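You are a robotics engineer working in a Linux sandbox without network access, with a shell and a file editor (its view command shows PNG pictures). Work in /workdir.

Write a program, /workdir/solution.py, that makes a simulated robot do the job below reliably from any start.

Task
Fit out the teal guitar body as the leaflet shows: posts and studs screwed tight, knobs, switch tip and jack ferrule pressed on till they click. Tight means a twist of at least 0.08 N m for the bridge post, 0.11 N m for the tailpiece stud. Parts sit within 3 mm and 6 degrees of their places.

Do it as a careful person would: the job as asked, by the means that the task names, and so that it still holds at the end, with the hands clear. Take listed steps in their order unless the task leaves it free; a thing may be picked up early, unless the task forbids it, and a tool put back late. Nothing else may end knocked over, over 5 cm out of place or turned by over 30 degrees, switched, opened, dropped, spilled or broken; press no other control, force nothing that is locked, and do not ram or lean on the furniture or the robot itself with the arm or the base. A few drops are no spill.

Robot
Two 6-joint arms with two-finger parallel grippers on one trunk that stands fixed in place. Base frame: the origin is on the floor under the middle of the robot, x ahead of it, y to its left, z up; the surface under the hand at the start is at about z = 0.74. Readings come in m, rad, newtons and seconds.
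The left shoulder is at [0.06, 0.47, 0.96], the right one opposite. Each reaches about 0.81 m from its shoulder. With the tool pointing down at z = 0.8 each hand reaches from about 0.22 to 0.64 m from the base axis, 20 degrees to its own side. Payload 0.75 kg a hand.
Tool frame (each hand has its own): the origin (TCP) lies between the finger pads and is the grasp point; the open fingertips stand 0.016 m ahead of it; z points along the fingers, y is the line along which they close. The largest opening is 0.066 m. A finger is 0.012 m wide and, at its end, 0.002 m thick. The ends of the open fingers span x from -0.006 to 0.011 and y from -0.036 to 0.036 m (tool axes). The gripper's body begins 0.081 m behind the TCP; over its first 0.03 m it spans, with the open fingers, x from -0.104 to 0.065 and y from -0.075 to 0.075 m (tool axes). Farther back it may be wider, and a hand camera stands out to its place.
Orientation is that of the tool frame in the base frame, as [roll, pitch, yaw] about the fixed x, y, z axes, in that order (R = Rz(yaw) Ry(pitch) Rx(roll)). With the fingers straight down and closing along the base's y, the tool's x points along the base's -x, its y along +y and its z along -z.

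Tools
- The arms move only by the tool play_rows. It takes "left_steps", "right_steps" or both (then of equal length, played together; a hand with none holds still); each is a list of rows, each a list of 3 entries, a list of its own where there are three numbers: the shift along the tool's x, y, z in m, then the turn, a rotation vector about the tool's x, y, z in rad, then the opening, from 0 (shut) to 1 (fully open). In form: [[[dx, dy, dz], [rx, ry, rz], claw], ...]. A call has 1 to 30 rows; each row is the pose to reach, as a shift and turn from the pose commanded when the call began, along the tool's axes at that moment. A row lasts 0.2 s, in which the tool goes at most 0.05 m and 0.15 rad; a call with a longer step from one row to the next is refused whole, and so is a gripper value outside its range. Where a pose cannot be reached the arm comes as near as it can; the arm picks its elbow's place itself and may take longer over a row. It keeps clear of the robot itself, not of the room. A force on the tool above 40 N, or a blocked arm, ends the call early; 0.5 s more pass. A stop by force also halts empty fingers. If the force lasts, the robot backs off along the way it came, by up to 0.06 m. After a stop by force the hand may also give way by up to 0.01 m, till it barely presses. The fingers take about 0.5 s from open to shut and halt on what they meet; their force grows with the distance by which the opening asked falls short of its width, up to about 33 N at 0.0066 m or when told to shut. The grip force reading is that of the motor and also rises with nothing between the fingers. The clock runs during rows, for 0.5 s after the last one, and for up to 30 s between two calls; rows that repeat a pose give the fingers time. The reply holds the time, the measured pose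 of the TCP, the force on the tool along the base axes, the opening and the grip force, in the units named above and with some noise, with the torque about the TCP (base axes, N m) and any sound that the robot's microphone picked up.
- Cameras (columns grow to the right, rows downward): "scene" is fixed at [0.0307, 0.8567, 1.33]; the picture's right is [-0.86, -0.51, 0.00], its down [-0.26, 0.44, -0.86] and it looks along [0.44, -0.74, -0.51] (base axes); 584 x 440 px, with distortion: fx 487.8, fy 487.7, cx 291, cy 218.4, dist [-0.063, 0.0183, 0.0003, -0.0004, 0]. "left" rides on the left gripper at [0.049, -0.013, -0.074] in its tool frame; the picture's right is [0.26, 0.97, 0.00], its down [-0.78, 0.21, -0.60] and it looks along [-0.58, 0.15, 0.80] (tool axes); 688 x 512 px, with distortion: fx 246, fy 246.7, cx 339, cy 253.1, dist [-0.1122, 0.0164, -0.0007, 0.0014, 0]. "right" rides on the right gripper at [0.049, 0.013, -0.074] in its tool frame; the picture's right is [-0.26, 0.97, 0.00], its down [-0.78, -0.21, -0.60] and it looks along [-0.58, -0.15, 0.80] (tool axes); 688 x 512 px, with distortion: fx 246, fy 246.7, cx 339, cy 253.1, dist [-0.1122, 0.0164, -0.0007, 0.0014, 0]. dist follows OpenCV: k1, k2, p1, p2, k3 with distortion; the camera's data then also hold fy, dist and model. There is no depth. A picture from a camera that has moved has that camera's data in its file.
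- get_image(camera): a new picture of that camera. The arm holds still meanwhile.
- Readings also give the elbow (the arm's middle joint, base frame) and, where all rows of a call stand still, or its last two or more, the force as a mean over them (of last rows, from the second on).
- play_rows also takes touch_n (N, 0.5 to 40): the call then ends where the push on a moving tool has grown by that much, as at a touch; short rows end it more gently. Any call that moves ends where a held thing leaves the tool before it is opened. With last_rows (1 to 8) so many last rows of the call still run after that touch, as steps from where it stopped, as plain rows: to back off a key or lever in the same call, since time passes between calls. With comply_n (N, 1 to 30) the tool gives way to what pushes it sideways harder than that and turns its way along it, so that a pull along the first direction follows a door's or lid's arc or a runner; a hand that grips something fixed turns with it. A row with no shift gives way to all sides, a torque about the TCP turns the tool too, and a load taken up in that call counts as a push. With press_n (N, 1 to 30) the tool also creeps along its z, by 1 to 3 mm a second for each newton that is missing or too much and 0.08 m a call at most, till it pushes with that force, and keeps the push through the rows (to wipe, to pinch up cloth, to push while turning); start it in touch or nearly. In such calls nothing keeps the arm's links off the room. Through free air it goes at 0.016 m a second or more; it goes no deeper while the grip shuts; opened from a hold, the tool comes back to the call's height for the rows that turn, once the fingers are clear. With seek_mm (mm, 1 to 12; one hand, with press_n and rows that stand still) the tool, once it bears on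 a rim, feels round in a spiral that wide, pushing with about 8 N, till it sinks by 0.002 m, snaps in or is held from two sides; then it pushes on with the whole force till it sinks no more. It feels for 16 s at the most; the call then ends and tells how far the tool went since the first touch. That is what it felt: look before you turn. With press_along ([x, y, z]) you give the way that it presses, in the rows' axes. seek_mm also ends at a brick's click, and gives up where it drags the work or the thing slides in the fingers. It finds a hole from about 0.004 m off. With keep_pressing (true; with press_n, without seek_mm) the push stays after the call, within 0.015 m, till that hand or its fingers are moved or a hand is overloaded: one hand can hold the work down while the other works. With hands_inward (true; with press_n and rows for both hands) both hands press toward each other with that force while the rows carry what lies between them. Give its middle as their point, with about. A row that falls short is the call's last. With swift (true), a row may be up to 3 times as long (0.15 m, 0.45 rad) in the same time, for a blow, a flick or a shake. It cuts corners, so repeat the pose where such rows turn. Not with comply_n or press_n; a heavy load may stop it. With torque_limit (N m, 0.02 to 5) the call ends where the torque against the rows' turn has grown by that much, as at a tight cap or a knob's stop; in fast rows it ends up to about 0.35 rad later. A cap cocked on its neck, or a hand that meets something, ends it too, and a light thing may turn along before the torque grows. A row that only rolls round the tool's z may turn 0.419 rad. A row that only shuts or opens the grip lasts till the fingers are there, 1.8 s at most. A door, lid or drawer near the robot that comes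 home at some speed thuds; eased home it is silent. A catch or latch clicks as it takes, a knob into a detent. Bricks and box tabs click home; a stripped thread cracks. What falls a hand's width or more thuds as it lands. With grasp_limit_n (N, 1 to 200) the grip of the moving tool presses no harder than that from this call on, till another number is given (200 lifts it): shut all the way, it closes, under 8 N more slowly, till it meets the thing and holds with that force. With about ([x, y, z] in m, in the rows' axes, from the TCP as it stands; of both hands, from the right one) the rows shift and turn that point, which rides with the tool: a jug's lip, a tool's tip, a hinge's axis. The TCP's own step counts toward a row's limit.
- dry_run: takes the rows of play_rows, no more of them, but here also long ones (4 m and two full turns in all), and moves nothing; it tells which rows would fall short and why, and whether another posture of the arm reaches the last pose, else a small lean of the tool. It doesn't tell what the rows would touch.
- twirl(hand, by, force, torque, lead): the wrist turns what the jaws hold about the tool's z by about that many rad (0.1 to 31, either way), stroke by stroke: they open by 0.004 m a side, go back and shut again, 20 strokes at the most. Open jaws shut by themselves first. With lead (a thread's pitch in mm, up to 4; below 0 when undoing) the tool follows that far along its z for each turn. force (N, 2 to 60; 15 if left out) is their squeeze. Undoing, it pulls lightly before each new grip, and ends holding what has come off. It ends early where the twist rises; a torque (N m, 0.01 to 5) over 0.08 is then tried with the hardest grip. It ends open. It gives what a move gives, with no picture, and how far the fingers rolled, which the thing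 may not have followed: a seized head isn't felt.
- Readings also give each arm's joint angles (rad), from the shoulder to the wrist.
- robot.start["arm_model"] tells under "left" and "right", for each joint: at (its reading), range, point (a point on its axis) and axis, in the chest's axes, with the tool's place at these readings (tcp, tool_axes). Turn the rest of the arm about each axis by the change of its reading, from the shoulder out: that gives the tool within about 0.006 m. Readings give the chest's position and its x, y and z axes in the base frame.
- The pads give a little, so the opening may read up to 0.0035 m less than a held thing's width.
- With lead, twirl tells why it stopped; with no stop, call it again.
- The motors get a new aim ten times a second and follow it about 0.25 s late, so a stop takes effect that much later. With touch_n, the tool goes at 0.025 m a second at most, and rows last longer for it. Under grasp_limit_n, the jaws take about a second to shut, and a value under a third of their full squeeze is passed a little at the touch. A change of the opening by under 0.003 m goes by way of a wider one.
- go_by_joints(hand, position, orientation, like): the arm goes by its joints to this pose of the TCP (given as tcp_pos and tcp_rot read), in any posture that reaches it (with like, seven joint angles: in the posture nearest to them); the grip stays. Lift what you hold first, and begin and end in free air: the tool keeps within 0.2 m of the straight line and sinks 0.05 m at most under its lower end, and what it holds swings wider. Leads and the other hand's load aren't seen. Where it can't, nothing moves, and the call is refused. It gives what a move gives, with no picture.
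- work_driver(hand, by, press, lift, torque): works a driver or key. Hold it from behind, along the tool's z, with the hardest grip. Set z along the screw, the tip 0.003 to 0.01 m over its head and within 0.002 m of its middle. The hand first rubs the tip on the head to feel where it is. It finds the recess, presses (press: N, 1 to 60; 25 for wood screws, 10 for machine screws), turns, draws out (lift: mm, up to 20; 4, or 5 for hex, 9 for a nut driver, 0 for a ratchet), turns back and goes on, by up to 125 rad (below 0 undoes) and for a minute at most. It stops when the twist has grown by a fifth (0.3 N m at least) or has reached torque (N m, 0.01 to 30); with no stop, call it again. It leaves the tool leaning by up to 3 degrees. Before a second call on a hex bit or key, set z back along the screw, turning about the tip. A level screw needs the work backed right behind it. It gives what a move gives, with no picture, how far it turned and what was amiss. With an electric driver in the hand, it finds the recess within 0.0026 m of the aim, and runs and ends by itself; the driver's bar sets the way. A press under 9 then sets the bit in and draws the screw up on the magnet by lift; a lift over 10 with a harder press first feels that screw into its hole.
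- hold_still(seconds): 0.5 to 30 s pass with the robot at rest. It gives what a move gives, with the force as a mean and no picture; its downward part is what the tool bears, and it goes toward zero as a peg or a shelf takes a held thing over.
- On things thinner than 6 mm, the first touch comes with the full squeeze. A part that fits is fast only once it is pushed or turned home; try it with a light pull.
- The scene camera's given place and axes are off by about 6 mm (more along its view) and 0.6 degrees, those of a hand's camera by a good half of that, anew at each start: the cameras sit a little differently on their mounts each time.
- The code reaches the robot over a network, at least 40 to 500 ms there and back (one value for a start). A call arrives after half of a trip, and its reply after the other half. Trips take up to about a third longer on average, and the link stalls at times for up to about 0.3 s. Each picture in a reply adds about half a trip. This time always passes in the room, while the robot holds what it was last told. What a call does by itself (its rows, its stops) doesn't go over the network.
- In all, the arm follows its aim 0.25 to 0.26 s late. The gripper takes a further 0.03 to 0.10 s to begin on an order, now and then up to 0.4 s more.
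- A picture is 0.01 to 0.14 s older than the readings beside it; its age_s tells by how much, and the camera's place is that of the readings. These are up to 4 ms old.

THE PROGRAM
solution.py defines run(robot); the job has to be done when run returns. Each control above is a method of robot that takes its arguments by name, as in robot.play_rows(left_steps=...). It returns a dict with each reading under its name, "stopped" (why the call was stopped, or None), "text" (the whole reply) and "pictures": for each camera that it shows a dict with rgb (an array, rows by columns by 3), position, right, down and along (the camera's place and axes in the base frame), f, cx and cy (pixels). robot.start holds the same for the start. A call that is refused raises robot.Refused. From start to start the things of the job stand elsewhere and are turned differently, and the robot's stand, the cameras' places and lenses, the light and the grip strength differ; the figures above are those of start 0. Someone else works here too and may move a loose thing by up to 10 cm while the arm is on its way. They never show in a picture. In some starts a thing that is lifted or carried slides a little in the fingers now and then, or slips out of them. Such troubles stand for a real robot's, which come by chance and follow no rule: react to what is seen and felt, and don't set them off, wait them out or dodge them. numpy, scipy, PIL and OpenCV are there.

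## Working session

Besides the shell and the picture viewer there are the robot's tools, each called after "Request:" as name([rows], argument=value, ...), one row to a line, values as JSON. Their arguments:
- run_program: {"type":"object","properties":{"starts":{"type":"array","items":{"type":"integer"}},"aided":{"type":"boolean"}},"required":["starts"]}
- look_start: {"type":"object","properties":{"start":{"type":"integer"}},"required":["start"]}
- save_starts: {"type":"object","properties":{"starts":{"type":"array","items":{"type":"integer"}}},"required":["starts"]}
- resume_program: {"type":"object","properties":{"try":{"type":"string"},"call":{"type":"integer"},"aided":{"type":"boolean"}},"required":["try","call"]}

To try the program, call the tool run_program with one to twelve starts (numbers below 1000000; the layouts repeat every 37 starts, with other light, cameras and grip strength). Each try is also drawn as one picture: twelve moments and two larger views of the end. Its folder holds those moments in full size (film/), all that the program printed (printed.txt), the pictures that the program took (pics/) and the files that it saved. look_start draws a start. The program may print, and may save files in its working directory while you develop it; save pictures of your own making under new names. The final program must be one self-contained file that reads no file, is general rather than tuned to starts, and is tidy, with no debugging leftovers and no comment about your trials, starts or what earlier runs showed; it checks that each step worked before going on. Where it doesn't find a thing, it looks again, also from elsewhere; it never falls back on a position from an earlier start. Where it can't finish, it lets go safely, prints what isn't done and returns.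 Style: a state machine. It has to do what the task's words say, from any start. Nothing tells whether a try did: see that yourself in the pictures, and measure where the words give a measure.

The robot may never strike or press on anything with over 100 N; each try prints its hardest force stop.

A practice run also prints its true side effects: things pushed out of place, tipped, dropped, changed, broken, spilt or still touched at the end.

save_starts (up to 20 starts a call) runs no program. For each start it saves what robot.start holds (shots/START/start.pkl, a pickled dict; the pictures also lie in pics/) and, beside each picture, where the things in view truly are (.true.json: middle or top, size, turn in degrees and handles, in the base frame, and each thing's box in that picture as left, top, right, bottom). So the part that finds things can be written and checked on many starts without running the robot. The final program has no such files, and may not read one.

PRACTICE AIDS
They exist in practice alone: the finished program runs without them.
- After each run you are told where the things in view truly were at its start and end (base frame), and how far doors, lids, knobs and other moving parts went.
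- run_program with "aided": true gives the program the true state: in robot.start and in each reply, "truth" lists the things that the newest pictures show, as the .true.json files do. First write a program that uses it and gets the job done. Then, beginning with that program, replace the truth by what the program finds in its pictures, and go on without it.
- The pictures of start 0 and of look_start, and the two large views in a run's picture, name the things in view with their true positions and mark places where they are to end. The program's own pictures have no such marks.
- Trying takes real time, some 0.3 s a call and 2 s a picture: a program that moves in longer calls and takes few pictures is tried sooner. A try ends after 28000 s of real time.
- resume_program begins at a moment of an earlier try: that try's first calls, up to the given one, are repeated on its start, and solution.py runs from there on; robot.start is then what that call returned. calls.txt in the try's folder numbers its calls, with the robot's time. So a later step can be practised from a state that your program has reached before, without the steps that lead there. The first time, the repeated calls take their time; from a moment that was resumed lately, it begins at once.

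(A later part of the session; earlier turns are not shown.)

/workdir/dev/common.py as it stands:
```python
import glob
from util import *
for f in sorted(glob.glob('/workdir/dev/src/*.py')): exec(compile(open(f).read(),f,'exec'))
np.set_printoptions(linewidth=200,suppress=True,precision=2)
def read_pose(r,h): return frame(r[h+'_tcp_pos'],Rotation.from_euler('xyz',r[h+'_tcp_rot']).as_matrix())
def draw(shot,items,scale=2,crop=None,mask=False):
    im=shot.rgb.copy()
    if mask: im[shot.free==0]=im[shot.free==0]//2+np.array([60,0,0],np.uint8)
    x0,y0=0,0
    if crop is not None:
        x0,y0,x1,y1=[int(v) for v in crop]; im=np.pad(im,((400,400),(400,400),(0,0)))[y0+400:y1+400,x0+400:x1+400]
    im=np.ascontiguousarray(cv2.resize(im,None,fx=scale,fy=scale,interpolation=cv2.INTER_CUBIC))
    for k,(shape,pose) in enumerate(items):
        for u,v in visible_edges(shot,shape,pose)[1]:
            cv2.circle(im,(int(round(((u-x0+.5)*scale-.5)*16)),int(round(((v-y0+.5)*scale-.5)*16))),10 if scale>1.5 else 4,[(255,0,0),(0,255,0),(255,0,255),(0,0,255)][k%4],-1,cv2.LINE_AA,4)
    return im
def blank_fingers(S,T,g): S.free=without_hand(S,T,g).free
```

View /tmp/a.png

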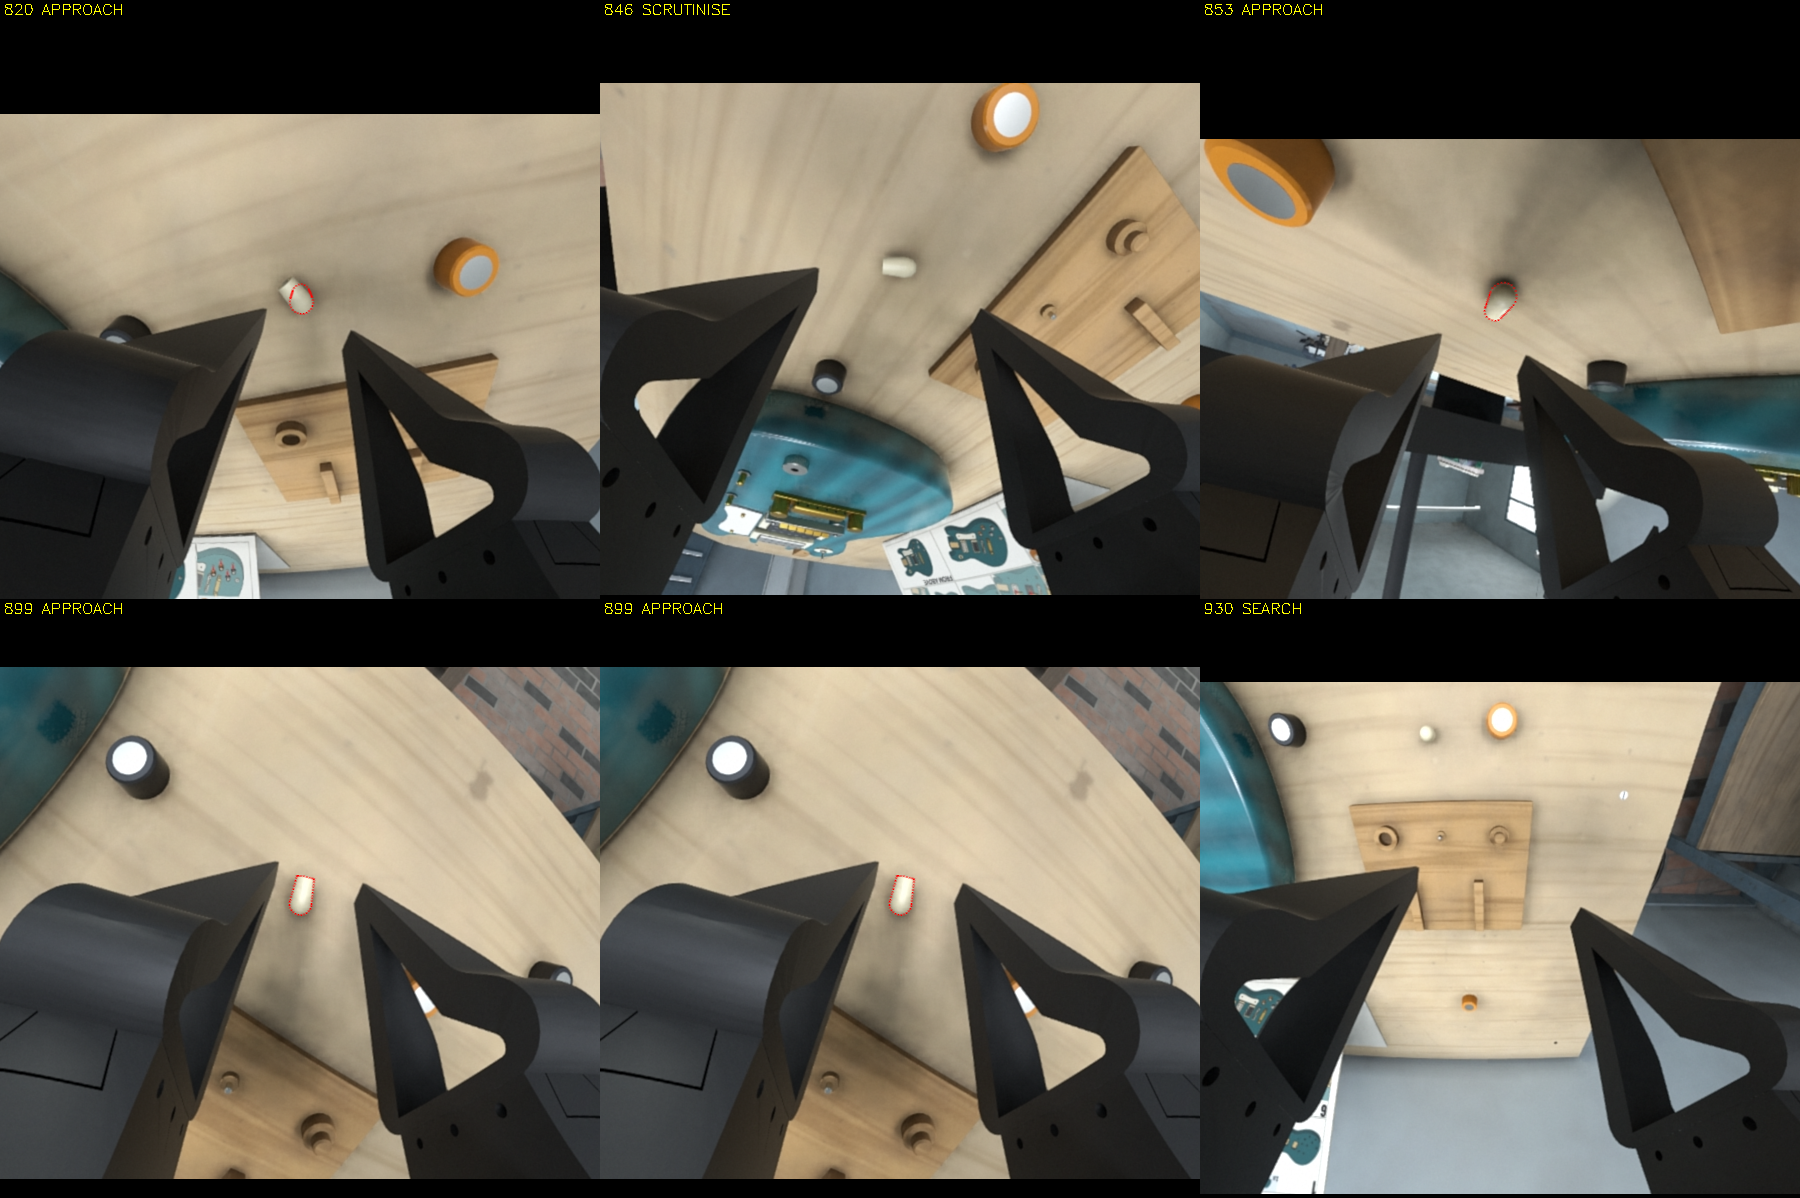

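```bash
cd /workdir/dev; grep -n -B8 -A6 'leaves\|left the\|slip' ../runs/023_start14/out.txt | grep -v cal# | cut -c1-200 | head -70
```

```text
106-    sink[-5.3] [-1.4 -1.8 -7.5 -0.2] F [ -8 -10   1]
107-    sink[-5.3] [ 1.4  0.9 -4.3 -0.2] F [2 1 2]
108-    sink[-5.3] [ 0.6  1.  -5.7  0.3] F [-5 -4  2]
109-    settled#110 True
110-    sink[-6. -3.] [ 0.4  1.  -4.1  0.1] F [2 2 1]
111-    roll#112 5.40 True [ 2.1 -0.4 -7. ] tip [ 0.1  0.2 -1.1] lvl -6.0 gap 18.8 lag 7.6 T 0.02 Fz 0 yaw -122 tilt 0 foot 777
112-    roll#113 -5.39 True [ 0.4  0.6 -7.4] tip [ 0.5  0.5 -0.3] lvl -7.1 gap 27.8 lag -4.8 T 0.00 Fz 0 yaw -122 tilt 0 foot 777
113- RUN_DOWN #113 t238
114:   !#114 play_rows: stopped in row 9 (right hand): the held thing left the tool;M
115-    roll#115 5.40 False [ 9.5 -8.1 -6.2] tip [  8.2 -12.2   0.2] lvl -7.1 gap 0.0 lag 0.2 T 0.01 Fz -1 yaw -96 tilt 0 foot 777
116- VERIFY #117 t245
118-   fit#119 0.76 [ 0.1 -0.2 -0.1  0.6 -0.1 -0. ]
119-   fit#119 0.81 [-0.4  0.4  0.   2.9  1.3  0. ]
120- REACH_SCREW #119 t246
--
492-    settled#411 True
493-    sink[-9.6 -3. ] [ 1.3 -1.5 -7.9  0. ] F [ 7 -7  0]
494-    roll#413 1.50 True [ 6.8 -1.6 -6.9] tip [ 0.3 -1.8  1.9] lvl -9.6 gap 15.8 lag 5.3 T -0.01 Fz 1 yaw -99 tilt 0 foot 774
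495-    roll#414 -1.50 True [ 1.6 -1.7 -6.9] tip [ 1.6 -1.6  3.1] lvl -9.9 gap 24.8 lag -1.8 T -0.02 Fz 1 yaw -99 tilt 0 foot 774
496- RUN_DOWN #414 t825
497-    sink[-9.2] [  0.3   0.1 -10.3   0. ] F [-5  4  0]
498-    settled#415 True
499-    sink[-9.9 -3. ] [ 0.2 -0.6 -6.2 -0.1] F [-10  10   0]
500:   !#417 play_rows: stopped in row 4 (left hand): the held thing left the tool;M
501-    roll#418 1.50 False [ 8.8  2.  -0.7] tip [5.3 0.6 9. ] lvl -9.9 gap 0.0 lag -1.4 T -0.01 Fz 0 yaw -118 tilt 0 foot 774
502- VERIFY #420 t834
504-   fit#422 0.88 [ 0.2 -0.4 -0.7 -0.1  0.4  0. ]
505-   fit#422 0.89 [ 0.3 -0.7 -1.4 -0.3  0.8 -0. ]
506- REACH_SCREW #422 t836
--
724-   inspect True [ 3.8 -0.8  1.2  0.8  6.9 -1.1]
725- INSERT #614 t1227
726-    sink[22.6] [-1.1  3.8 22.6 -0.2] F [0 0 2]
727-    sink[19.6] [-1.6  2.7 20.   0.2] F [-1  1  3]
728-    stir[17.6 14.9  1.1  1. ] [-2.9  0.7 11.8  0.5] F [-2  1  1]
729-    stir[11.8  6.8  1.1  2.5] [-3.   0.5  5.8  0.6] F [-4 -2  7]
730- CARRY #619 t1238
731-   dest 0 [ 487.  -331.4  748.4] tilt 11 lean 45 cost 14.3 stretch 0.358
732:   !#620 play_rows: stopped in row 5 (right hand): the held thing left the tool;M
733-    travel#621 [  34.1 -293.   -74.3] gap 0.0
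734- SEARCH #621 t1240
```

```bash
cd /workdir/dev; sed -n '/^STEP 0 bridge post #89/,/^STEP 1/p' ../runs/023_start16/out.txt | grep -v 'cal#' | grep -v RUN_DOWN | cut -c1-170 | head -150
```

```text
STEP 0 bridge post #89 t169
 REACH_SCREW #89 t169
    travel#90 [-1.9 -1.2 -2.5] gap 28.3
    sink[3.] [1.1 0.1 6.4 0.2] F [1 1 3]
    sink[-2.] [ 1.4  0.2 -0.8  0.1] F [1 1 3]
    sink[-5.3] [-0.6 -0.6 -7.3 -0.1] F [0 1 1]
    sink[-2.] [-0.5 -0.6 -2.8 -0.1] F [-7 -6  1]
    sink[-5.3] [-2.  -1.7 -7.2 -0. ] F [-8 -7  1]
    sink[-5.3] [ 0.6  1.1 -7.9 -0.1] F [-10 -11   1]
    sink[-5.3] [ 0.3  1.  -4.4 -0. ] F [-10 -11   0]
    settled#101 True
    sink[-6. -3.] [ 1.   1.3 -3.  -0. ] F [3 3 1]
    roll#103 1.25 True [ 1.8  3.9 -3.2] tip [2.4 0.5 2.4] lvl -6.0 gap 18.7 lag 9.9 T 0.06 Fz 2 yaw 86 tilt 0 foot 778
    roll#104 -1.24 True [ 1.9  0.6 -5.2] tip [1.8 0.5 1.1] lvl -6.2 gap 27.7 lag -3.8 T 0.02 Fz 0 yaw 86 tilt 0 foot 778
    sink[-5.5] [ 1.4 -0.3 -6.8 -0.4] F [3 3 1]
    sink[-5.5] [-0.9 -1.  -7.   0. ] F [-8 -8  0]
    sink[-5.5] [-0.2  0.1 -4.2 -0. ] F [-5 -6  1]
    sink[-5.5] [ 0.4  0.5 -4.2  0.1] F [-2 -2  1]
    sink[-5.5] [ 0.4  0.7 -5.   0.1] F [3 4 1]
    settled#110 True
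    sink[-6.2 -3. ] [-0.5 -0.6 -4.7  0. ] F [-8 -9  2]
    roll#112 1.25 True [-0.   3.5 -6.5] tip [ 0.6  0.1 -0.6] lvl -6.2 gap 19.0 lag 15.1 T 0.04 Fz 2 yaw 25 tilt 0 foot 778
    roll#113 -1.23 True [-0.1 -0.9 -7.9] tip [ 0.  -1.  -1.4] lvl -6.5 gap 28.0 lag -6.9 T 0.00 Fz 0 yaw 25 tilt 0 foot 778
    sink[-2.5] [ 0.7 -1.3 -1.4 -0.4] F [2 2 2]
    sink[-5.8] [-1.1 -1.4 -7.  -0. ] F [-10 -10   2]
    sink[-5.8] [-0.4  1.2 -6.7  0.2] F [0 1 2]
    sink[-5.8] [-0.7  1.  -6.8  0.2] F [-5 -5  1]
    sink[-5.8] [-0.7  1.  -6.8  0.2] F [-4 -5  0]
    settled#119 True
    sink[-6.5 -3. ] [-0.6 -0.4 -6.5  0.1] F [ 0 -1  0]
    roll#121 1.25 True [ 0.1  3.3 -5.9] tip [ 0.6 -0.1  0.2] lvl -6.5 gap 18.9 lag 11.3 T 0.05 Fz 1 yaw -36 tilt 0 foot 777
    roll#122 -1.25 True [ 0.5 -0.4 -5.2] tip [ 0.5 -0.4  1.5] lvl -6.7 gap 27.8 lag -8.0 T 0.02 Fz 0 yaw -36 tilt 0 foot 777
    roll#123 1.25 True [ 0.4  3.4 -4.5] tip [1.  0.  1.8] lvl -6.7 gap 18.7 lag 11.0 T 0.01 Fz 2 yaw -95 tilt 0 foot 777
    roll#124 -1.23 True [ 1.3  0.2 -5.8] tip [1.3 0.1 1.2] lvl -7.0 gap 27.7 lag -5.5 T 0.00 Fz 0 yaw -95 tilt 0 foot 777
    roll#125 1.25 True [ 1.   3.5 -6.7] tip [ 1.5  0.1 -0.1] lvl -7.0 gap 18.9 lag 13.7 T 0.01 Fz 1 yaw -157 tilt 0 foot 777
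    roll#126 -1.23 True [ 1.5 -0.5 -6.8] tip [ 1.5 -0.6  0.5] lvl -7.2 gap 27.8 lag -4.8 T 0.01 Fz 0 yaw -157 tilt 0 foot 777
    sink[-6.5] [ 1.2 -0.9 -6.2 -0.2] F [4 4 1]
    sink[-6.5] [ 0.8 -0.7 -6.6 -0.2] F [4 4 1]
    settled#128 True
    sink[-7.2 -3. ] [ 0.4  1.2 -5.   0.2] F [-6 -4  0]
    roll#130 1.25 True [ 1.6  3.6 -5.2] tip [2.2 0.1 1.6] lvl -7.2 gap 18.9 lag 9.0 T 0.03 Fz 1 yaw 145 tilt 0 foot 777
    roll#131 -1.24 True [ 1.9  1.4 -1.1] tip [1.9 1.3 6.4] lvl -7.5 gap 27.8 lag -7.9 T 0.02 Fz 0 yaw 145 tilt 0 foot 777
    sink[-3.5] [ 0.5  0.3 -3.2  0.1] F [-2 -3  1]
    sink[-6.8] [ 0.1  0.3 -5.5  0.1] F [2 3 2]
    sink[-6.8] [-0.4 -0.4 -7.6  0.1] F [4 5 1]
    settled#134 True
    sink[-7.5 -3. ] [ 0.   1.1 -5.2  0. ] F [1 2 0]
    roll#136 1.25 True [ 0.6  3.6 -6.8] tip [1.2 0.1 0.2] lvl -7.5 gap 18.9 lag 9.0 T 0.01 Fz 0 yaw 85 tilt 0 foot 777
    roll#137 -1.24 True [ 0.5 -0.4 -7.4] tip [ 0.5 -0.5  0.3] lvl -7.7 gap 27.8 lag -8.5 T -0.04 Fz 0 yaw 85 tilt 0 foot 777
    roll#138 1.25 True [-0.   3.2 -5.9] tip [ 0.6 -0.2  1.4] lvl -7.7 gap 18.9 lag 8.1 T 0.03 Fz 0 yaw 24 tilt 0 foot 776
    roll#139 -1.23 True [-0.4  0.2 -8.3] tip [-0.3  0.1 -0.4] lvl -8.0 gap 27.8 lag -5.1 T 0.00 Fz 0 yaw 24 tilt 0 foot 776
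    roll#140 1.25 True [ 0.2  3.5 -6.5] tip [0.8 0.1 1. ] lvl -8.0 gap 18.9 lag 9.6 T 0.02 Fz 2 yaw -37 tilt 0 foot 776
    roll#141 -1.23 True [-0.4  1.  -8.1] tip [-0.2  0.8  0.1] lvl -8.2 gap 27.8 lag -4.5 T -0.02 Fz -1 yaw -37 tilt 0 foot 776
    roll#142 1.25 True [ 0.2  3.7 -7.8] tip [ 0.8  0.1 -0.1] lvl -8.2 gap 19.0 lag 7.7 T 0.05 Fz 3 yaw -99 tilt 0 foot 776
    roll#143 -1.24 True [ 0.4  0.4 -7.9] tip [0.5 0.2 0.5] lvl -8.5 gap 28.0 lag -6.4 T -0.03 Fz 0 yaw -99 tilt 0 foot 776
    roll#144 1.25 True [ 0.5  3.6 -6.4] tip [1.1 0.  1.6] lvl -8.5 gap 18.9 lag 7.0 T 0.00 Fz 1 yaw -159 tilt 0 foot 776
    roll#145 -1.23 True [-0.1  0.3 -8.8] tip [ 0.1  0.1 -0.1] lvl -8.7 gap 27.8 lag -3.7 T -0.01 Fz 0 yaw -159 tilt 0 foot 776
    roll#146 1.25 True [-0.9  3.7 -8.3] tip [-0.4  0.1 -0.1] lvl -8.7 gap 18.9 lag 6.5 T 0.00 Fz 1 yaw 140 tilt 0 foot 776
    roll#147 -1.24 True [-0.5  1.1 -7.4] tip [-0.2  0.9  1.5] lvl -9.0 gap 27.8 lag -3.1 T 0.03 Fz 0 yaw 140 tilt 0 foot 776
    roll#148 1.25 True [ 0.3  3.7 -6.9] tip [0.8 0.1 1.5] lvl -9.0 gap 18.9 lag 9.8 T 0.05 Fz 0 yaw 80 tilt 0 foot 775
    roll#149 -1.24 True [-0.8  1.4 -6. ] tip [-0.5  1.1  3.2] lvl -9.2 gap 27.8 lag -8.2 T -0.04 Fz 1 yaw 80 tilt 0 foot 775
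    sink[-8.5] [-0.8  0.9 -8.5 -0.2] F [-1 -1  3]
    sink[-8.5] [-0.5  1.  -9.4 -0. ] F [4 4 3]
    sink[-8.5] [-0.7  0.4 -9.5  0.1] F [-7 -8  2]
    settled#152 True
    sink[-9.2 -3. ] [ 1.2  0.4 -9.1  0.1] F [7 7 0]
    roll#154 1.25 True [ 0.5  3.4 -7.9] tip [1.1 0.1 0.9] lvl -9.2 gap 19.2 lag 8.7 T 0.01 Fz 0 yaw 10 tilt 0 foot 775
    roll#155 -1.24 True [ 1.3  0.6 -8.4] tip [1.2 0.6 1.1] lvl -9.4 gap 28.2 lag -0.5 T -0.03 Fz 0 yaw 10 tilt 0 foot 775
    roll#156 1.25 True [ 0.2  3.5 -8.7] tip [0.8 0.2 0.3] lvl -9.4 gap 18.9 lag 13.7 T 0.02 Fz 0 yaw -65 tilt 0 foot 775
    roll#157 -1.24 True [ 0.4  1.5 -9.4] tip [0.4 1.5 0.2] lvl -9.7 gap 27.8 lag -7.0 T 0.00 Fz 0 yaw -65 tilt 0 foot 775
    sink[-9.] [ 0.1  1.4 -9.5 -0.3] F [10 11  5]
    sink[-9.] [-0.4  0.9 -9.5  0. ] F [0 1 3]
    settled#159 True
    sink[-9.7 -3. ] [-0.1 -0.5 -8.6  0.3] F [7 8 1]
    roll#161 1.25 True [-1.2  3.  -7.9] tip [-0.6 -0.3  1.4] lvl -9.7 gap 18.7 lag 12.7 T 0.08 Fz 0 yaw -125 tilt 0 foot 775
    roll#162 -1.24 True [ 1.3 -0.4 -8.1] tip [ 1.3 -0.3  1.9] lvl -9.9 gap 27.7 lag -3.0 T 0.03 Fz 0 yaw -125 tilt 0 foot 775
    sink[-9.2] [ 0.7 -1.  -9.2  0. ] F [10 11  4]
    sink[-9.2] [ 0.7 -1.  -9.2  0. ] F [7 7 4]
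    sink[-9.2] [-1.  -1.7 -9.4 -0. ] F [-7 -7  0]
    sink[-9.2] [-0.8 -0.  -7.9  0.5] F [-2 -3  1]
    sink[-9.2] [ 0.9  0.6 -7.7  0. ] F [0 0 1]
    sink[-9.2] [ 0.8  0.5 -9.5  0. ] F [6 7 4]
    settled#168 True
    sink[-9.9 -3. ] [ 1.3  1.1 -4.3  0.1] F [-10 -11   1]
    roll#170 1.25 True [ 4.6  4.5 -1.7] tip [5.  1.  7.7] lvl -9.9 gap 4.3 lag 4.1 T 0.02 Fz 4 yaw -152 tilt 0 foot 775
 VERIFY #172 t296
   fit#174 0.74 [-0.1 -0.   0.1  0.3 -0.1  0. ]
   fit#174 0.76 [-0.4  0.4  0.4  1.6  0.   0. ]
 REACH_SCREW #174 t297
    travel#175 [1.1 1.8 0.4] gap 27.5
    sink[-0.9] [ 0.7 -0.1  2.8 -0. ] F [1 2 2]
    sink[-5.9] [ 0.3  0.1 -4.1 -0.1] F [2 1 3]
    sink[-9.2] [-0.6 -0.7 -9.3 -0. ] F [-4 -6  4]
    settled#179 True
    sink[-9.9 -3. ] [ 0.9  0.7 -9.1 -0.1] F [2 0 1]
    roll#181 1.25 True [ 1.3  3.9 -8.5] tip [1.9 0.4 1. ] lvl -9.9 gap 18.9 lag 8.8 T 0.01 Fz 4 yaw 145 tilt 0 foot 774
    roll#182 -1.24 True [-1.4  5.4 -9.1] tip [-1.4  5.1  1.1] lvl -10.2 gap 27.8 lag -3.5 T -0.03 Fz 4 yaw 145 tilt 0 foot 774
    sink[-9.5] [-1.5  5.4 -9.2 -0.1] F [ 8 11  6]
    sink[-9.5] [-1.9  4.5 -9.3  0.3] F [-1  0  1]
    sink[-9.5] [-2.   0.1 -9.1  0.3] F [-10  -8   2]
    sink[-9.5] [-1.2 -0.2 -9.3  0.4] F [5 7 9]
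    settled#186 True
    sink[-10.2  -3. ] [ 0.4 -0.4 -9.1 -0. ] F [3 6 4]
    roll#188 1.25 True [ 0.2  3.2 -9.4] tip [0.5 0.1 0.4] lvl -10.2 gap 18.9 lag 26.6 T 0.09 Fz 3 yaw 85 tilt 0 foot 774
    roll#191 -1.23 True [ 4.6 -3.2 -1.1] tip [ 4.3 -3.   9.3] lvl -10.4 gap 27.8 lag 2.8 T 0.00 Fz -1 yaw 95 tilt 0 foot 774
    sink[-6.4] [ 5.  -5.8 -2.7 -0.7] F [-8 -9  7]
    sink[-9.7] [ 5.6 -5.5 -3.3 -0.2] F [-12 -13  15]
    sink[-6.4] [ 0.3  0.4 -9.9  0.1] F [2 1 6]
    sink[-9.7] [  0.3   0.4 -10.1   0. ] F [-2 -3  8]
    settled#195 True
    sink[-10.4  -3. ] [  0.8   0.9 -10.    0.1] F [-6 -6  4]
    roll#197 1.25 True [ 1.9  3.9 -9.7] tip [ 5.5 -2.6  0.3] lvl -10.4 gap 18.9 lag 8.2 T 0.06 Fz 2 yaw -3 tilt 0 foot 774
    roll#200 -1.25 True [-0.4  0.9 -2.8] tip [-0.3  0.8  7.9] lvl -10.7 gap 27.8 lag 0.2 T 0.00 Fz -3 yaw -3 tilt 0 foot 774
    sink[-6.7] [ -0.5   1.5 -10.   -0.1] F [1 0 5]
    sink[-10.] [ -0.4   1.5 -10.   -0.1] F [-2 -2  6]
    sink[-10.] [ -1.    0.7 -10.2   0.1] F [3 4 9]
    sink[-10.] [ -0.9   0.7 -10.2   0.1] F [-2 -2  8]
    settled#204 True
    sink[-10.7  -3. ] [ -1.    0.8 -10.1   0.2] F [-6 -7  4]
   !#206 play_rows: stopped in row 13 (right hand): the torque grew by the amount asked;M
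    roll#207 1.25 False [ -0.9   2.9 -10.3] tip [ 2.6 -2.2  0.2] lvl -10.7 gap 18.6 lag 7.7 T 0.03 Fz 1 yaw -55 tilt 0 foot 774
    roll#210 -1.08 True [ 0.6  1.2 -4.1] tip [0.4 1.3 6.8] lvl -10.9 gap 27.5 lag -2.5 T -0.01 Fz -2 yaw -55 tilt 0 foot 774
 TIGHTEN #210 t352
    sink[-6.9] [ -1.9  -0.6 -10.    0.2] F [-7 -7  2]
    sink[-10.2] [-0.3 -0.3 -9.8  0.1] F [0 1 7]
    settled#212 True
    sink[-10.9  -3. ] [ 0.2  0.3 -9.8  0. ] F [1 2 4]
    roll#214 0.60 True [ -0.3   2.  -10.8] tip [ 2.4 -0.4  0.2] lvl -10.9 gap 18.2 lag 6.8 T 0.02 Fz 0 yaw -88 tilt 0 foot 774
    roll#217 -0.60 True [ 0.7  0.6 -3.1] tip [0.6 0.6 8. ] lvl -11.0 gap 28.3 lag -0.7 T -0.01 Fz -3 yaw -88 tilt 0 foot 774
    sink[-7.] [-0.3 -1.3 -9.8  0.1] F [-3 -3  3]
    sink[-10.3] [ 0.2 -0.9 -9.8  0.1] F [-11 -10   4]
    settled#219 True
    sink[-11.  -3.] [ 1.5  0.4 -9.2 -0.2] F [-10 -10   0]
    roll#221 1.25 True [ 1.5  3.7 -9.8] tip [ 5.1 -2.7  0.8] lvl -11.0 gap 18.7 lag 15.7 T 0.05 Fz 4 yaw -154 tilt 0 foot 773
    roll#224 -1.24 True [ 1.3  2.1 -2.7] tip [1.3 1.9 8.5] lvl -11.2 gap 27.7 lag -3.4 T -0.01 Fz -4 yaw -154 tilt 0 foot 773
    sink[-7.2] [-0.1  0.4 -8.  -0.4] F [2 2 3]
    sink[-10.5] [ 0.3  0.3 -9.6 -0.1] F [ -9 -10   2]
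    sink[-10.5] [ 0.4  0.3 -9.6 -0.1] F [1 1 6]
    sink[-10.5] [ 0.4  0.3 -9.7 -0.1] F [1 1 7]
    settled#228 True
    sink[-11.2  -3. ] [ 0.   0.1 -9.6 -0.1] F [-6 -6  2]
   !#230 play_rows: stopped in row 12 (right hand): the torque grew by the amount asked;M
    roll#231 1.25 False [  0.3   3.2 -10. ] tip [ 3.8 -1.2  1.1] lvl -11.2 gap 18.4 lag 4.2 T -0.01 Fz 0 yaw 163 tilt 0 foot 773
    roll#234 -0.93 True [ 1.2  0.5 -0.6] tip [ 1.1  0.5 10.6] lvl -11.2 gap 28.5 lag -3.7 T -0.05 Fz -2 yaw 163 tilt 0 foot 773
 TIGHTEN #234 t396
    sink[-7.2] [ 0.7 -0.3 -7.5  0.1] F [-2 -2  3]
    sink[-10.5] [ 0.2 -0.2 -9.8  0.1] F [-10 -10   3]
    settled#236 True
    sink[-11.2  -3. ] [ 1.2  0.6 -9.8  0. ] F [3 3 4]
    roll#238 0.60 True [ -0.7   1.5 -10.9] tip [ 2.  -1.   0.3] lvl -11.2 gap 18.2 lag 10.5 T 0.09 Fz 0 yaw 151 tilt 0 foot 773
```

```bash
cd /workdir/dev; cat t8.py | head -30; python3 t8.py '023*' | cut -c1-200 | head -130
```

```text
# tighten statistics: t8.py runs
import sys,glob,pickle,numpy as np
from scipy.spatial.transform import Rotation
for pat in sys.argv[1:]:
  for d in sorted(glob.glob('/workdir/runs/'+pat)):
    try: L=pickle.load(open(d+'/log.pkl','rb'))
    except Exception: continue
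    print(d[14:]); last=None; o=''
    for i,l in enumerate(L):
        a=l['args']
        if 'torque_limit' not in a: continue
        h='left' if 'left_steps' in a else 'right'; r=l['reply']; p=np.array(r[h+'_tcp_pos'])
        T=[t for t in r.get('truth') or [] if t['name'] in('bridge post','tailpiece stud') and np.linalg.norm(np.array(t['centre'][:2])-p[:2])<.028]
        R=Rotation.from_euler('xyz',r[h+'_tcp_rot']).as_matrix()
        if last is None or np.linalg.norm(last-p)>.03:
            if o: print(o)
            o='  %s %s lean%d:'%(T[0]['name'][-4:] if T else '?',h[0],np.degrees(np.arccos(-R[2,2]))); y0=None
        last=p
        if a['grasp_limit_n']>13 or r['stopped']:
            y=T[0]['yaw'] if T else np.nan
            if a['grasp_limit_n']>16: o+=' [%d%s%s F%d]'%(a['torque_limit']*100+.5,'!' if r['stopped'] else ' ','%+.0f'%((y0-y+180)%360-180) if y0 is not None else '',r[h+'_grip_force'])
            else: o+=' r%s%s'%('!' if r['stopped'] else '','%+.0f'%((y0-y+180)%360-180) if y0 is not None else '')
            y0=y
        elif T: y0=T[0]['yaw']
    print(o)
023_start14
  post r lean12: r!-26 [7 +105 F17] [7!+24 F18] [13!+12 F25] [13!+0 F23]
  post r lean2: [7 +98 F18] [7!+52 F18] [13!+5 F21] [13!+2 F20]
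  stud l lean12: r!+19 [7 +42 F20] [7 +0 F0] [7!+0 F20] [16!+3 F27] [16!+1 F26]
  stud l lean2: [7 +96 F17] [7!+75 F17] [16!+6 F26] [16!+0 F26]
023_start16
  post r lean12: [7 +88 F22] [7!+52 F22] [13 +33 F21] [7 +66 F22] [7!+43 F21] [11 +12 F22] [7!+3 F22] [10!+0 F21]
  post r lean2: [7 +98 F21] [7!+49 F21] [13!+11 F22] [13!+1 F21]
  stud l lean13: r!+27 [7 +100 F22] [7!+34 F22] [16 +6 F21] [7!+0 F17] [7!+0 F21] [16 +2 F22] [7!+0 F21] [14 +0 F21] [7!+0 F22] [13!+1 F22]
  stud l lean2: [7 +98 F22] [7 +91 F21] [7!+5 F22] [16 +3 F22] [7!+0 F22] [14!+1 F21]
023_start17
  post l lean1: [7 +83 F18] [7!+55 F18] [13!+2 F21] [13!+1 F21]
  post l lean2: [7 +98 F19] [7!+13 F19] [13!+7 F20] [13!+4 F22]
  stud l lean1: [7 +96 F17] [7!+32 F16] [16!+2 F28] [16!+1 F27]
  stud l lean1: [7 +98 F16] [7!+20 F17] [16!+4 F27] [16!+1 F27]
023_start18
  post l lean4: [7 +98 F18] [7!+53 F19] [13!+8 F22] [13!+1 F21]
  post l lean4: [7 +96 F19] [7!+21 F19] [13!+8 F19] [13!+0 F17]
  stud l lean4: [7 +97 F19] [7!+35 F21] [16!+2 F33] [16!+1 F32]
  stud l lean4: [7 +96 F18] [7!+28 F18] [16!+2 F33] [16!+1 F32]
023_start19
  post l lean11: [7 +74 F18] [7 +85 F19] [7!+54 F18] [13 +7 F21] [7 +0 F22] [7!+1 F18] [13!+0 F20] [13 +0 F19]
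  post l lean4: [7 +97 F19] [7!+61 F18] [13!+4 F22] [13!+3 F22]
  stud l lean5: [7 +97 F18] [7!+64 F19] [16!+5 F32] [16!+1 F32]
  stud l lean4: [7 +93 F19] [7!+73 F20] [16!+5 F32] [16!+2 F32]
023_start20
  post l lean2: [7 +97 F19] [7!+24 F19] [13!+3 F22] [13!+1 F19]
  post l lean2: [7 +97 F19] [7!+29 F19] [13!+10 F22] [13!+8 F21]
  stud l lean2: [7 +94 F20] [7!+48 F19] [16!+4 F32] [16!+1 F32]
  stud l lean2: [7 +97 F20] [7!+20 F20] [16!+1 F32] [16!+1 F33]
023_start21
  post l lean3: [7!+20 F19] [13 +33 F22] [7!+78 F19] [11!+3 F22]
  post l lean2: [7 +97 F17] [7!+23 F19] [13!+6 F23] [13!+3 F22]
  stud l lean3: [7 +96 F18] [7!+25 F17] [16!+6 F29] [16!+1 F28]
  stud l lean2: [7 +96 F17] [7!+31 F18] [16!+5 F29] [16!+1 F29]
023_start22
  post l lean4: [7 +96 F18] [7!+28 F19] [13!+6 F24] [13!+1 F24]
  post l lean4: [7 +96 F18] [7!+5 F18] [13!+4 F23] [13!+0 F24]
  stud l lean4: [7 +96 F19] [7!+21 F20] [16!+4 F23] [16!+1 F23]
  stud l lean4: [7 +96 F19] [7!+28 F19] [16 +2 F23] [7!+1 F18] [14!+0 F23]
023_start23
  post l lean0: [7 +93 F17] [7!+33 F17] [13!+7 F22] [13!+1 F22]
  post l lean0: [7 +95 F16] [7!+24 F17] [13!+12 F22] [13!+0 F21]
  stud l lean0: [7 +93 F18] [7!+50 F18] [16!+1 F29] [16!+2 F29]
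  stud l lean0: [7 +98 F18] [7!+38 F17] [16!+1 F28] [16!+1 F28]
023_start52
  post l lean4: [7 +96 F18] [7!+23 F18] [13!+8 F23] [13!+2 F24]
  post l lean4: [7 +97 F18] [7!+50 F19] [13!+10 F24] [13!+2 F23]
  stud l lean4: [7 +96 F19] [7!+16 F18] [16 +8 F23] [7!+0 F19] [14!+0 F23]
  stud l lean4: [7 +95 F18] [7!+40 F19] [16!+7 F23] [16!+1 F24]
```

```bash
cd /workdir/dev; sed -n '/^STEP 5/,/^STEP 6/p' ../runs/023_start14/out.txt | grep -v 'cal#' | cut -c1-170 | head -60;  sed -n '/^STEP 2/,/^STEP 3/p' ../runs/023_start19/out.txt | grep -v 'cal#' | cut -c1-170 | head -70
```

```text
STEP 5 bridge #587 t1181
 PLAN #587 t1181
   plan right cost 7.7 gcost 1.2 lean 36 seats 1 [ 0.  22.2  5.4] places 54 width 14
 APPROACH #589 t1188
    travel#590 [1.5 2.3 0.9] gap 38.4
   fit#591 0.57 [-1.8  1.   1.1 -0.   0.1 -0.5]
 TAKE #591 t1192
    sink[9.] [-0.3 -3.2  7.5 -0.6] F [-17  -7   3]
    sink[4.] [ 1.8 -0.5  7.7 -0.2] F [2 0 2]
    sink[0.2] [1.3 0.7 5.  0.1] F [2 1 4]
    sink[0.2] [ 1.3  0.9  8.7 -0. ] F [-23 -10   7]
    sink[4.] [-0.   0.8  4.9 -0.1] F [0 0 3]
    sink[0.2] [0.8 1.1 6.4 0.1] F [-26 -10   9]
    sink[4.] [0.  0.7 5.4 0.2] F [-1  0  4]
    sink[0.2] [0.4 1.  5.4 0.3] F [-10  -4   6]
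    sink[0.2] [-0.1 -0.8  6.4 -0.2] F [-25 -10   8]
    sink[4.] [-0.4 -1.2  6.6 -0.4] F [-17  -7   6]
    sink[0.2] [ 1.2  0.4  5.2 -0. ] F [-3 -2  5]
    sink[0.2] [ 1.1  0.4  5.1 -0. ] F [-4 -2  5]
    sink[0.2] [-0.8 -0.   4.8  0.3] F [-23  -8   8]
    sink[0.2] [-0.2  0.5  6.9  0.2] F [-10  -4   7]
    sink[4.] [-3.4 -0.8 -1.6  0.1] F [-12  -6   3]
    sink[0.2] [ 0.7  0.5  5.5 -0.1] F [-22  -9   7]
    settled#607 False
    gap 13.0 27.7
 CARRY #608 t1213
   dest 1 [458.  -23.5 791.7] tilt 0 lean 35 cost 2.4 stretch 0.513
    travel#609 [-1.3  2.3  0.6] gap 13.0
   fit#610 0.51 [ 0.   0.1 -1.1  1.4  5.5 -1.2]
   inspect True [ 1.4  0.3  1.  -0.3  5.5  2.7]
   dest 1 [458.  -23.5 791.7] tilt 0 lean 41 cost 3.2 stretch 0.505
    travel#611 [-4.2  1.8 -1.3] gap 13.0
   fit#612 0.57 [-2.4  0.6 -3.2  0.8  8.   0.2]
   inspect True [ 4.4  0.6  0.8 -0.8  8.   0.5]
   dest 1 [458.  -23.5 791.7] tilt 0 lean 49 cost 4.5 stretch 0.497
    travel#613 [-0.1 -2.4 -0.5] gap 13.0
   fit#614 0.55 [-1.5 -0.9 -3.4 -0.3  6.7 -1.2]
   inspect True [ 3.8 -0.8  1.2  0.8  6.9 -1.1]
 INSERT #614 t1227
    sink[22.6] [-1.1  3.8 22.6 -0.2] F [0 0 2]
    sink[19.6] [-1.6  2.7 20.   0.2] F [-1  1  3]
    stir[17.6 14.9  1.1  1. ] [-2.9  0.7 11.8  0.5] F [-2  1  1]
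    stir[11.8  6.8  1.1  2.5] [-3.   0.5  5.8  0.6] F [-4 -2  7]
 CARRY #619 t1238
   dest 0 [ 487.  -331.4  748.4] tilt 11 lean 45 cost 14.3 stretch 0.358
   !#620 play_rows: stopped in row 5 (right hand): the held thing left the tool;M
    travel#621 [  34.1 -293.   -74.3] gap 0.0
 SEARCH #621 t1240
   weigh#638 e24/0.74(459,-34,794)t5 e14/0.64(460,-36,790)t165 e10/0.46(449,-36,794)t7 yaw 107 tilt 6 foot 784
 SCRUTINISE #638 t1261
   weigh#651 e29/0.78(459,-34,794)t5 e18/0.72(460,-34,791)t174 e14/0.61(449,-37,790)t174 yaw 107 tilt 6 foot 784
 PLAN #651 t1308
   plan right cost 0.7 gcost 0.0 lean 8 seats 1 [-0.  -0.4  3.2] places 54 width 14
 APPROACH #651 t1308
    travel#652 [-1.8 -0.4 -3.6] gap 38.0
   fit#653 0.62 [-0.4 -0.3 -1.  -0.1 -0.1 -1. ]
 TAKE #653 t1318
    sink[9.] [ 1.3  0.9 12.   0.3] F [2 2 2]
    sink[4.] [ 0.8  0.6  6.3 -0.1] F [1 3 2]
    sink[0.2] [-1.1 -2.2 -1.9 -0.2] F [-7 -8  1]
STEP 2 tailpiece #392 t716
 PLAN #392 t716
   plan right cost 4.2 gcost 0.0 lean 0 seats 1 [0.  0.  2.5] places 54 width 18
 APPROACH #394 t723
    travel#395 [-1.7  0.3 -4.4] gap 42.3
   fit#396 0.79 [ 0.6  0.3 -0.1  0.  -0.4  0. ]
 TAKE #396 t726
    sink[9.] [-0.8 -0.8 10.6 -0.2] F [-4 -1  2]
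    sink[4.] [-0.5 -0.7  3.7 -0.2] F [-4 -2  3]
    sink[0.2] [1.8 0.3 0.2 0.3] F [0 0 2]
    sink[0.2] [1.9 0.8 0.1 0.2] F [-2  0  2]
    sink[0.2] [-0.2  0.6 -0.  -0.3] F [-2  0  2]
    settled#401 True
    gap 17.5 32.2
 CARRY #402 t732
   dest 0 [366.7   4.  785. ] tilt 0 lean 0 cost 0.1 stretch 0.569
    travel#403 [-1.2 -0.9 -1.3] gap 17.5
   fit#404 0.72 [ 0.1 -0.  -0.2  1.  -0.3  0.1]
   inspect True [-0.1 -0.3 -0.1 -0.  -0.4  0.3]
 SET_DOWN #404 t737
    sink[5.] [ 1.8  2.   6.9 -0.3] F [1 1 2]
    sink[2.] [1.1 0.7 4.5 0.2] F [-6 -8  3]
    sink[-0.7] [1.1 0.9 3.2 0.3] F [ 5  7 11]
    sink[-1.7] [1.2 1.  3.2 0.2] F [ 2  4 11]
    sink[-3.] [1.2 1.1 3.2 0.1] F [ 1  1 13]
 PLAN #412 t745
   plan left cost 0.1 gcost 0.0 lean 0 seats 1 [0.  0.  2.5] places 54 width 18
 APPROACH #414 t751
    travel#415 [-0.8  1.5 -3.7] gap 42.4
   fit#416 0.60 [-0.3 -1.1  0.4  0.3 -0.1 -0.1]
 TAKE #416 t755
    sink[9.] [ 0.6 -1.  10.   0. ] F [-2  2  2]
    sink[4.] [ 0.7 -1.5  6.1 -0. ] F [ 1 -2  2]
    sink[0.2] [ 0.3 -0.8  1.6  0.1] F [ 1 -2  2]
    sink[0.2] [-0.3  0.5 -1.   0. ] F [-2  3  1]
    settled#420 True
    gap 20.4 33.3
 SEARCH #423 t763
   weigh#440 e17/0.64(366,4,795)t25 e15/0.62(366,4,792)t174 e11/0.53(356,23,792)t172 yaw -150 tilt 28 foot 784
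 SCRUTINISE #440 t779
   weigh#453 e20/0.65(366,4,794)t26 e13/0.56(366,4,794)t172 e8/0.42(365,3,794)t72 yaw -150 tilt 28 foot 784
 PLAN #453 t823
   plan left cost 1.4 gcost 0.0 lean 0 seats 1 [0.  0.  2.5] places 54 width 18
 APPROACH #453 t823
    travel#454 [ 0.1  1.6 -3.9] gap 42.0
   fit#455 0.77 [ 0.4 -0.2 -0.3  1.1 -2.   0.1]
 TAKE #455 t833
    travel#456 [-0.2  0.9 -3.3] gap 29.0
    sink[9.] [-0.4 -1.5 11.  -0.2] F [ 1 -1  2]
    sink[4.] [-2.  -0.1  3.7  0.1] F [-1  1  2]
    sink[0.2] [ 1.2 -1.2  2.1 -0.3] F [ 0 -2  4]
    sink[0.2] [ 1.2 -1.3  2.  -0.3] F [ 1 -5  6]
    sink[0.2] [ 1.  -1.3  1.9 -0.4] F [-1  1  8]
    sink[0.2] [ 1.1 -1.2  2.  -0.3] F [  3 -10   8]
    sink[0.2] [ 1.  -1.2  2.  -0.4] F [ 1 -2  8]
    sink[0.2] [-0.5  0.3  1.9  0.1] F [-1  3  6]
    sink[0.2] [-0.5  0.3  1.9  0.1] F [0 1 6]
    sink[0.2] [-0.5  0.3  1.9  0.1] F [ 0 -1  8]
    sink[0.2] [-0.5  0.2  1.9 -0.1] F [-3  5 10]
    settled#467 True
    gap 17.5 33.0
 CARRY #468 t848
   dest 1 [464.6  73.  785. ] tilt 0 lean 1 cost 0.1 stretch 0.570
    travel#469 [-2.3  0.6 -0.2] gap 17.5
   fit#470 0.68 [ 0.1 -0.3  1.4 -0.2 -1.2 -0.5]
   inspect True [-0.4  0.7  0.  -0.1 -0.1  0.2]
 INSERT #470 t852
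    sink[5.] [ 2.6  0.3  5.  -0.1] F [ 1 -1  0]
    sink[2.] [ 1.  -1.   2.9 -0. ] F [ 1 -1  2]
    sink[-0.5  0.5] [-0.6 -0.2 -0.1 -0. ] F [0 1 2]
```

```bash
cd /workdir/dev; sed -n '/^STEP 2/,/^STEP 3/p' ../runs/023_start19/out.txt | grep  'cal#' | head -8; python3 v.py 023_start19 396,404,416,445,449,455 2.0 3 150
```

```text
   cal#404 [0.3 0.1 0.3]
   cal#416 [ 0.2  0.1 -0. ]
   cal#428 [ 0.2  0.1 -0.3]
   cal#432 [ 0.1 -0.5 -0.2]
   cal#436 [-0.   0.1 -0.1]
   cal#440 [-0.1 -0.1 -0.3]
   cal#445 [-0.1 -0.1 -0.3]
   cal#449 [-0.1 -0.1  0. ]
```

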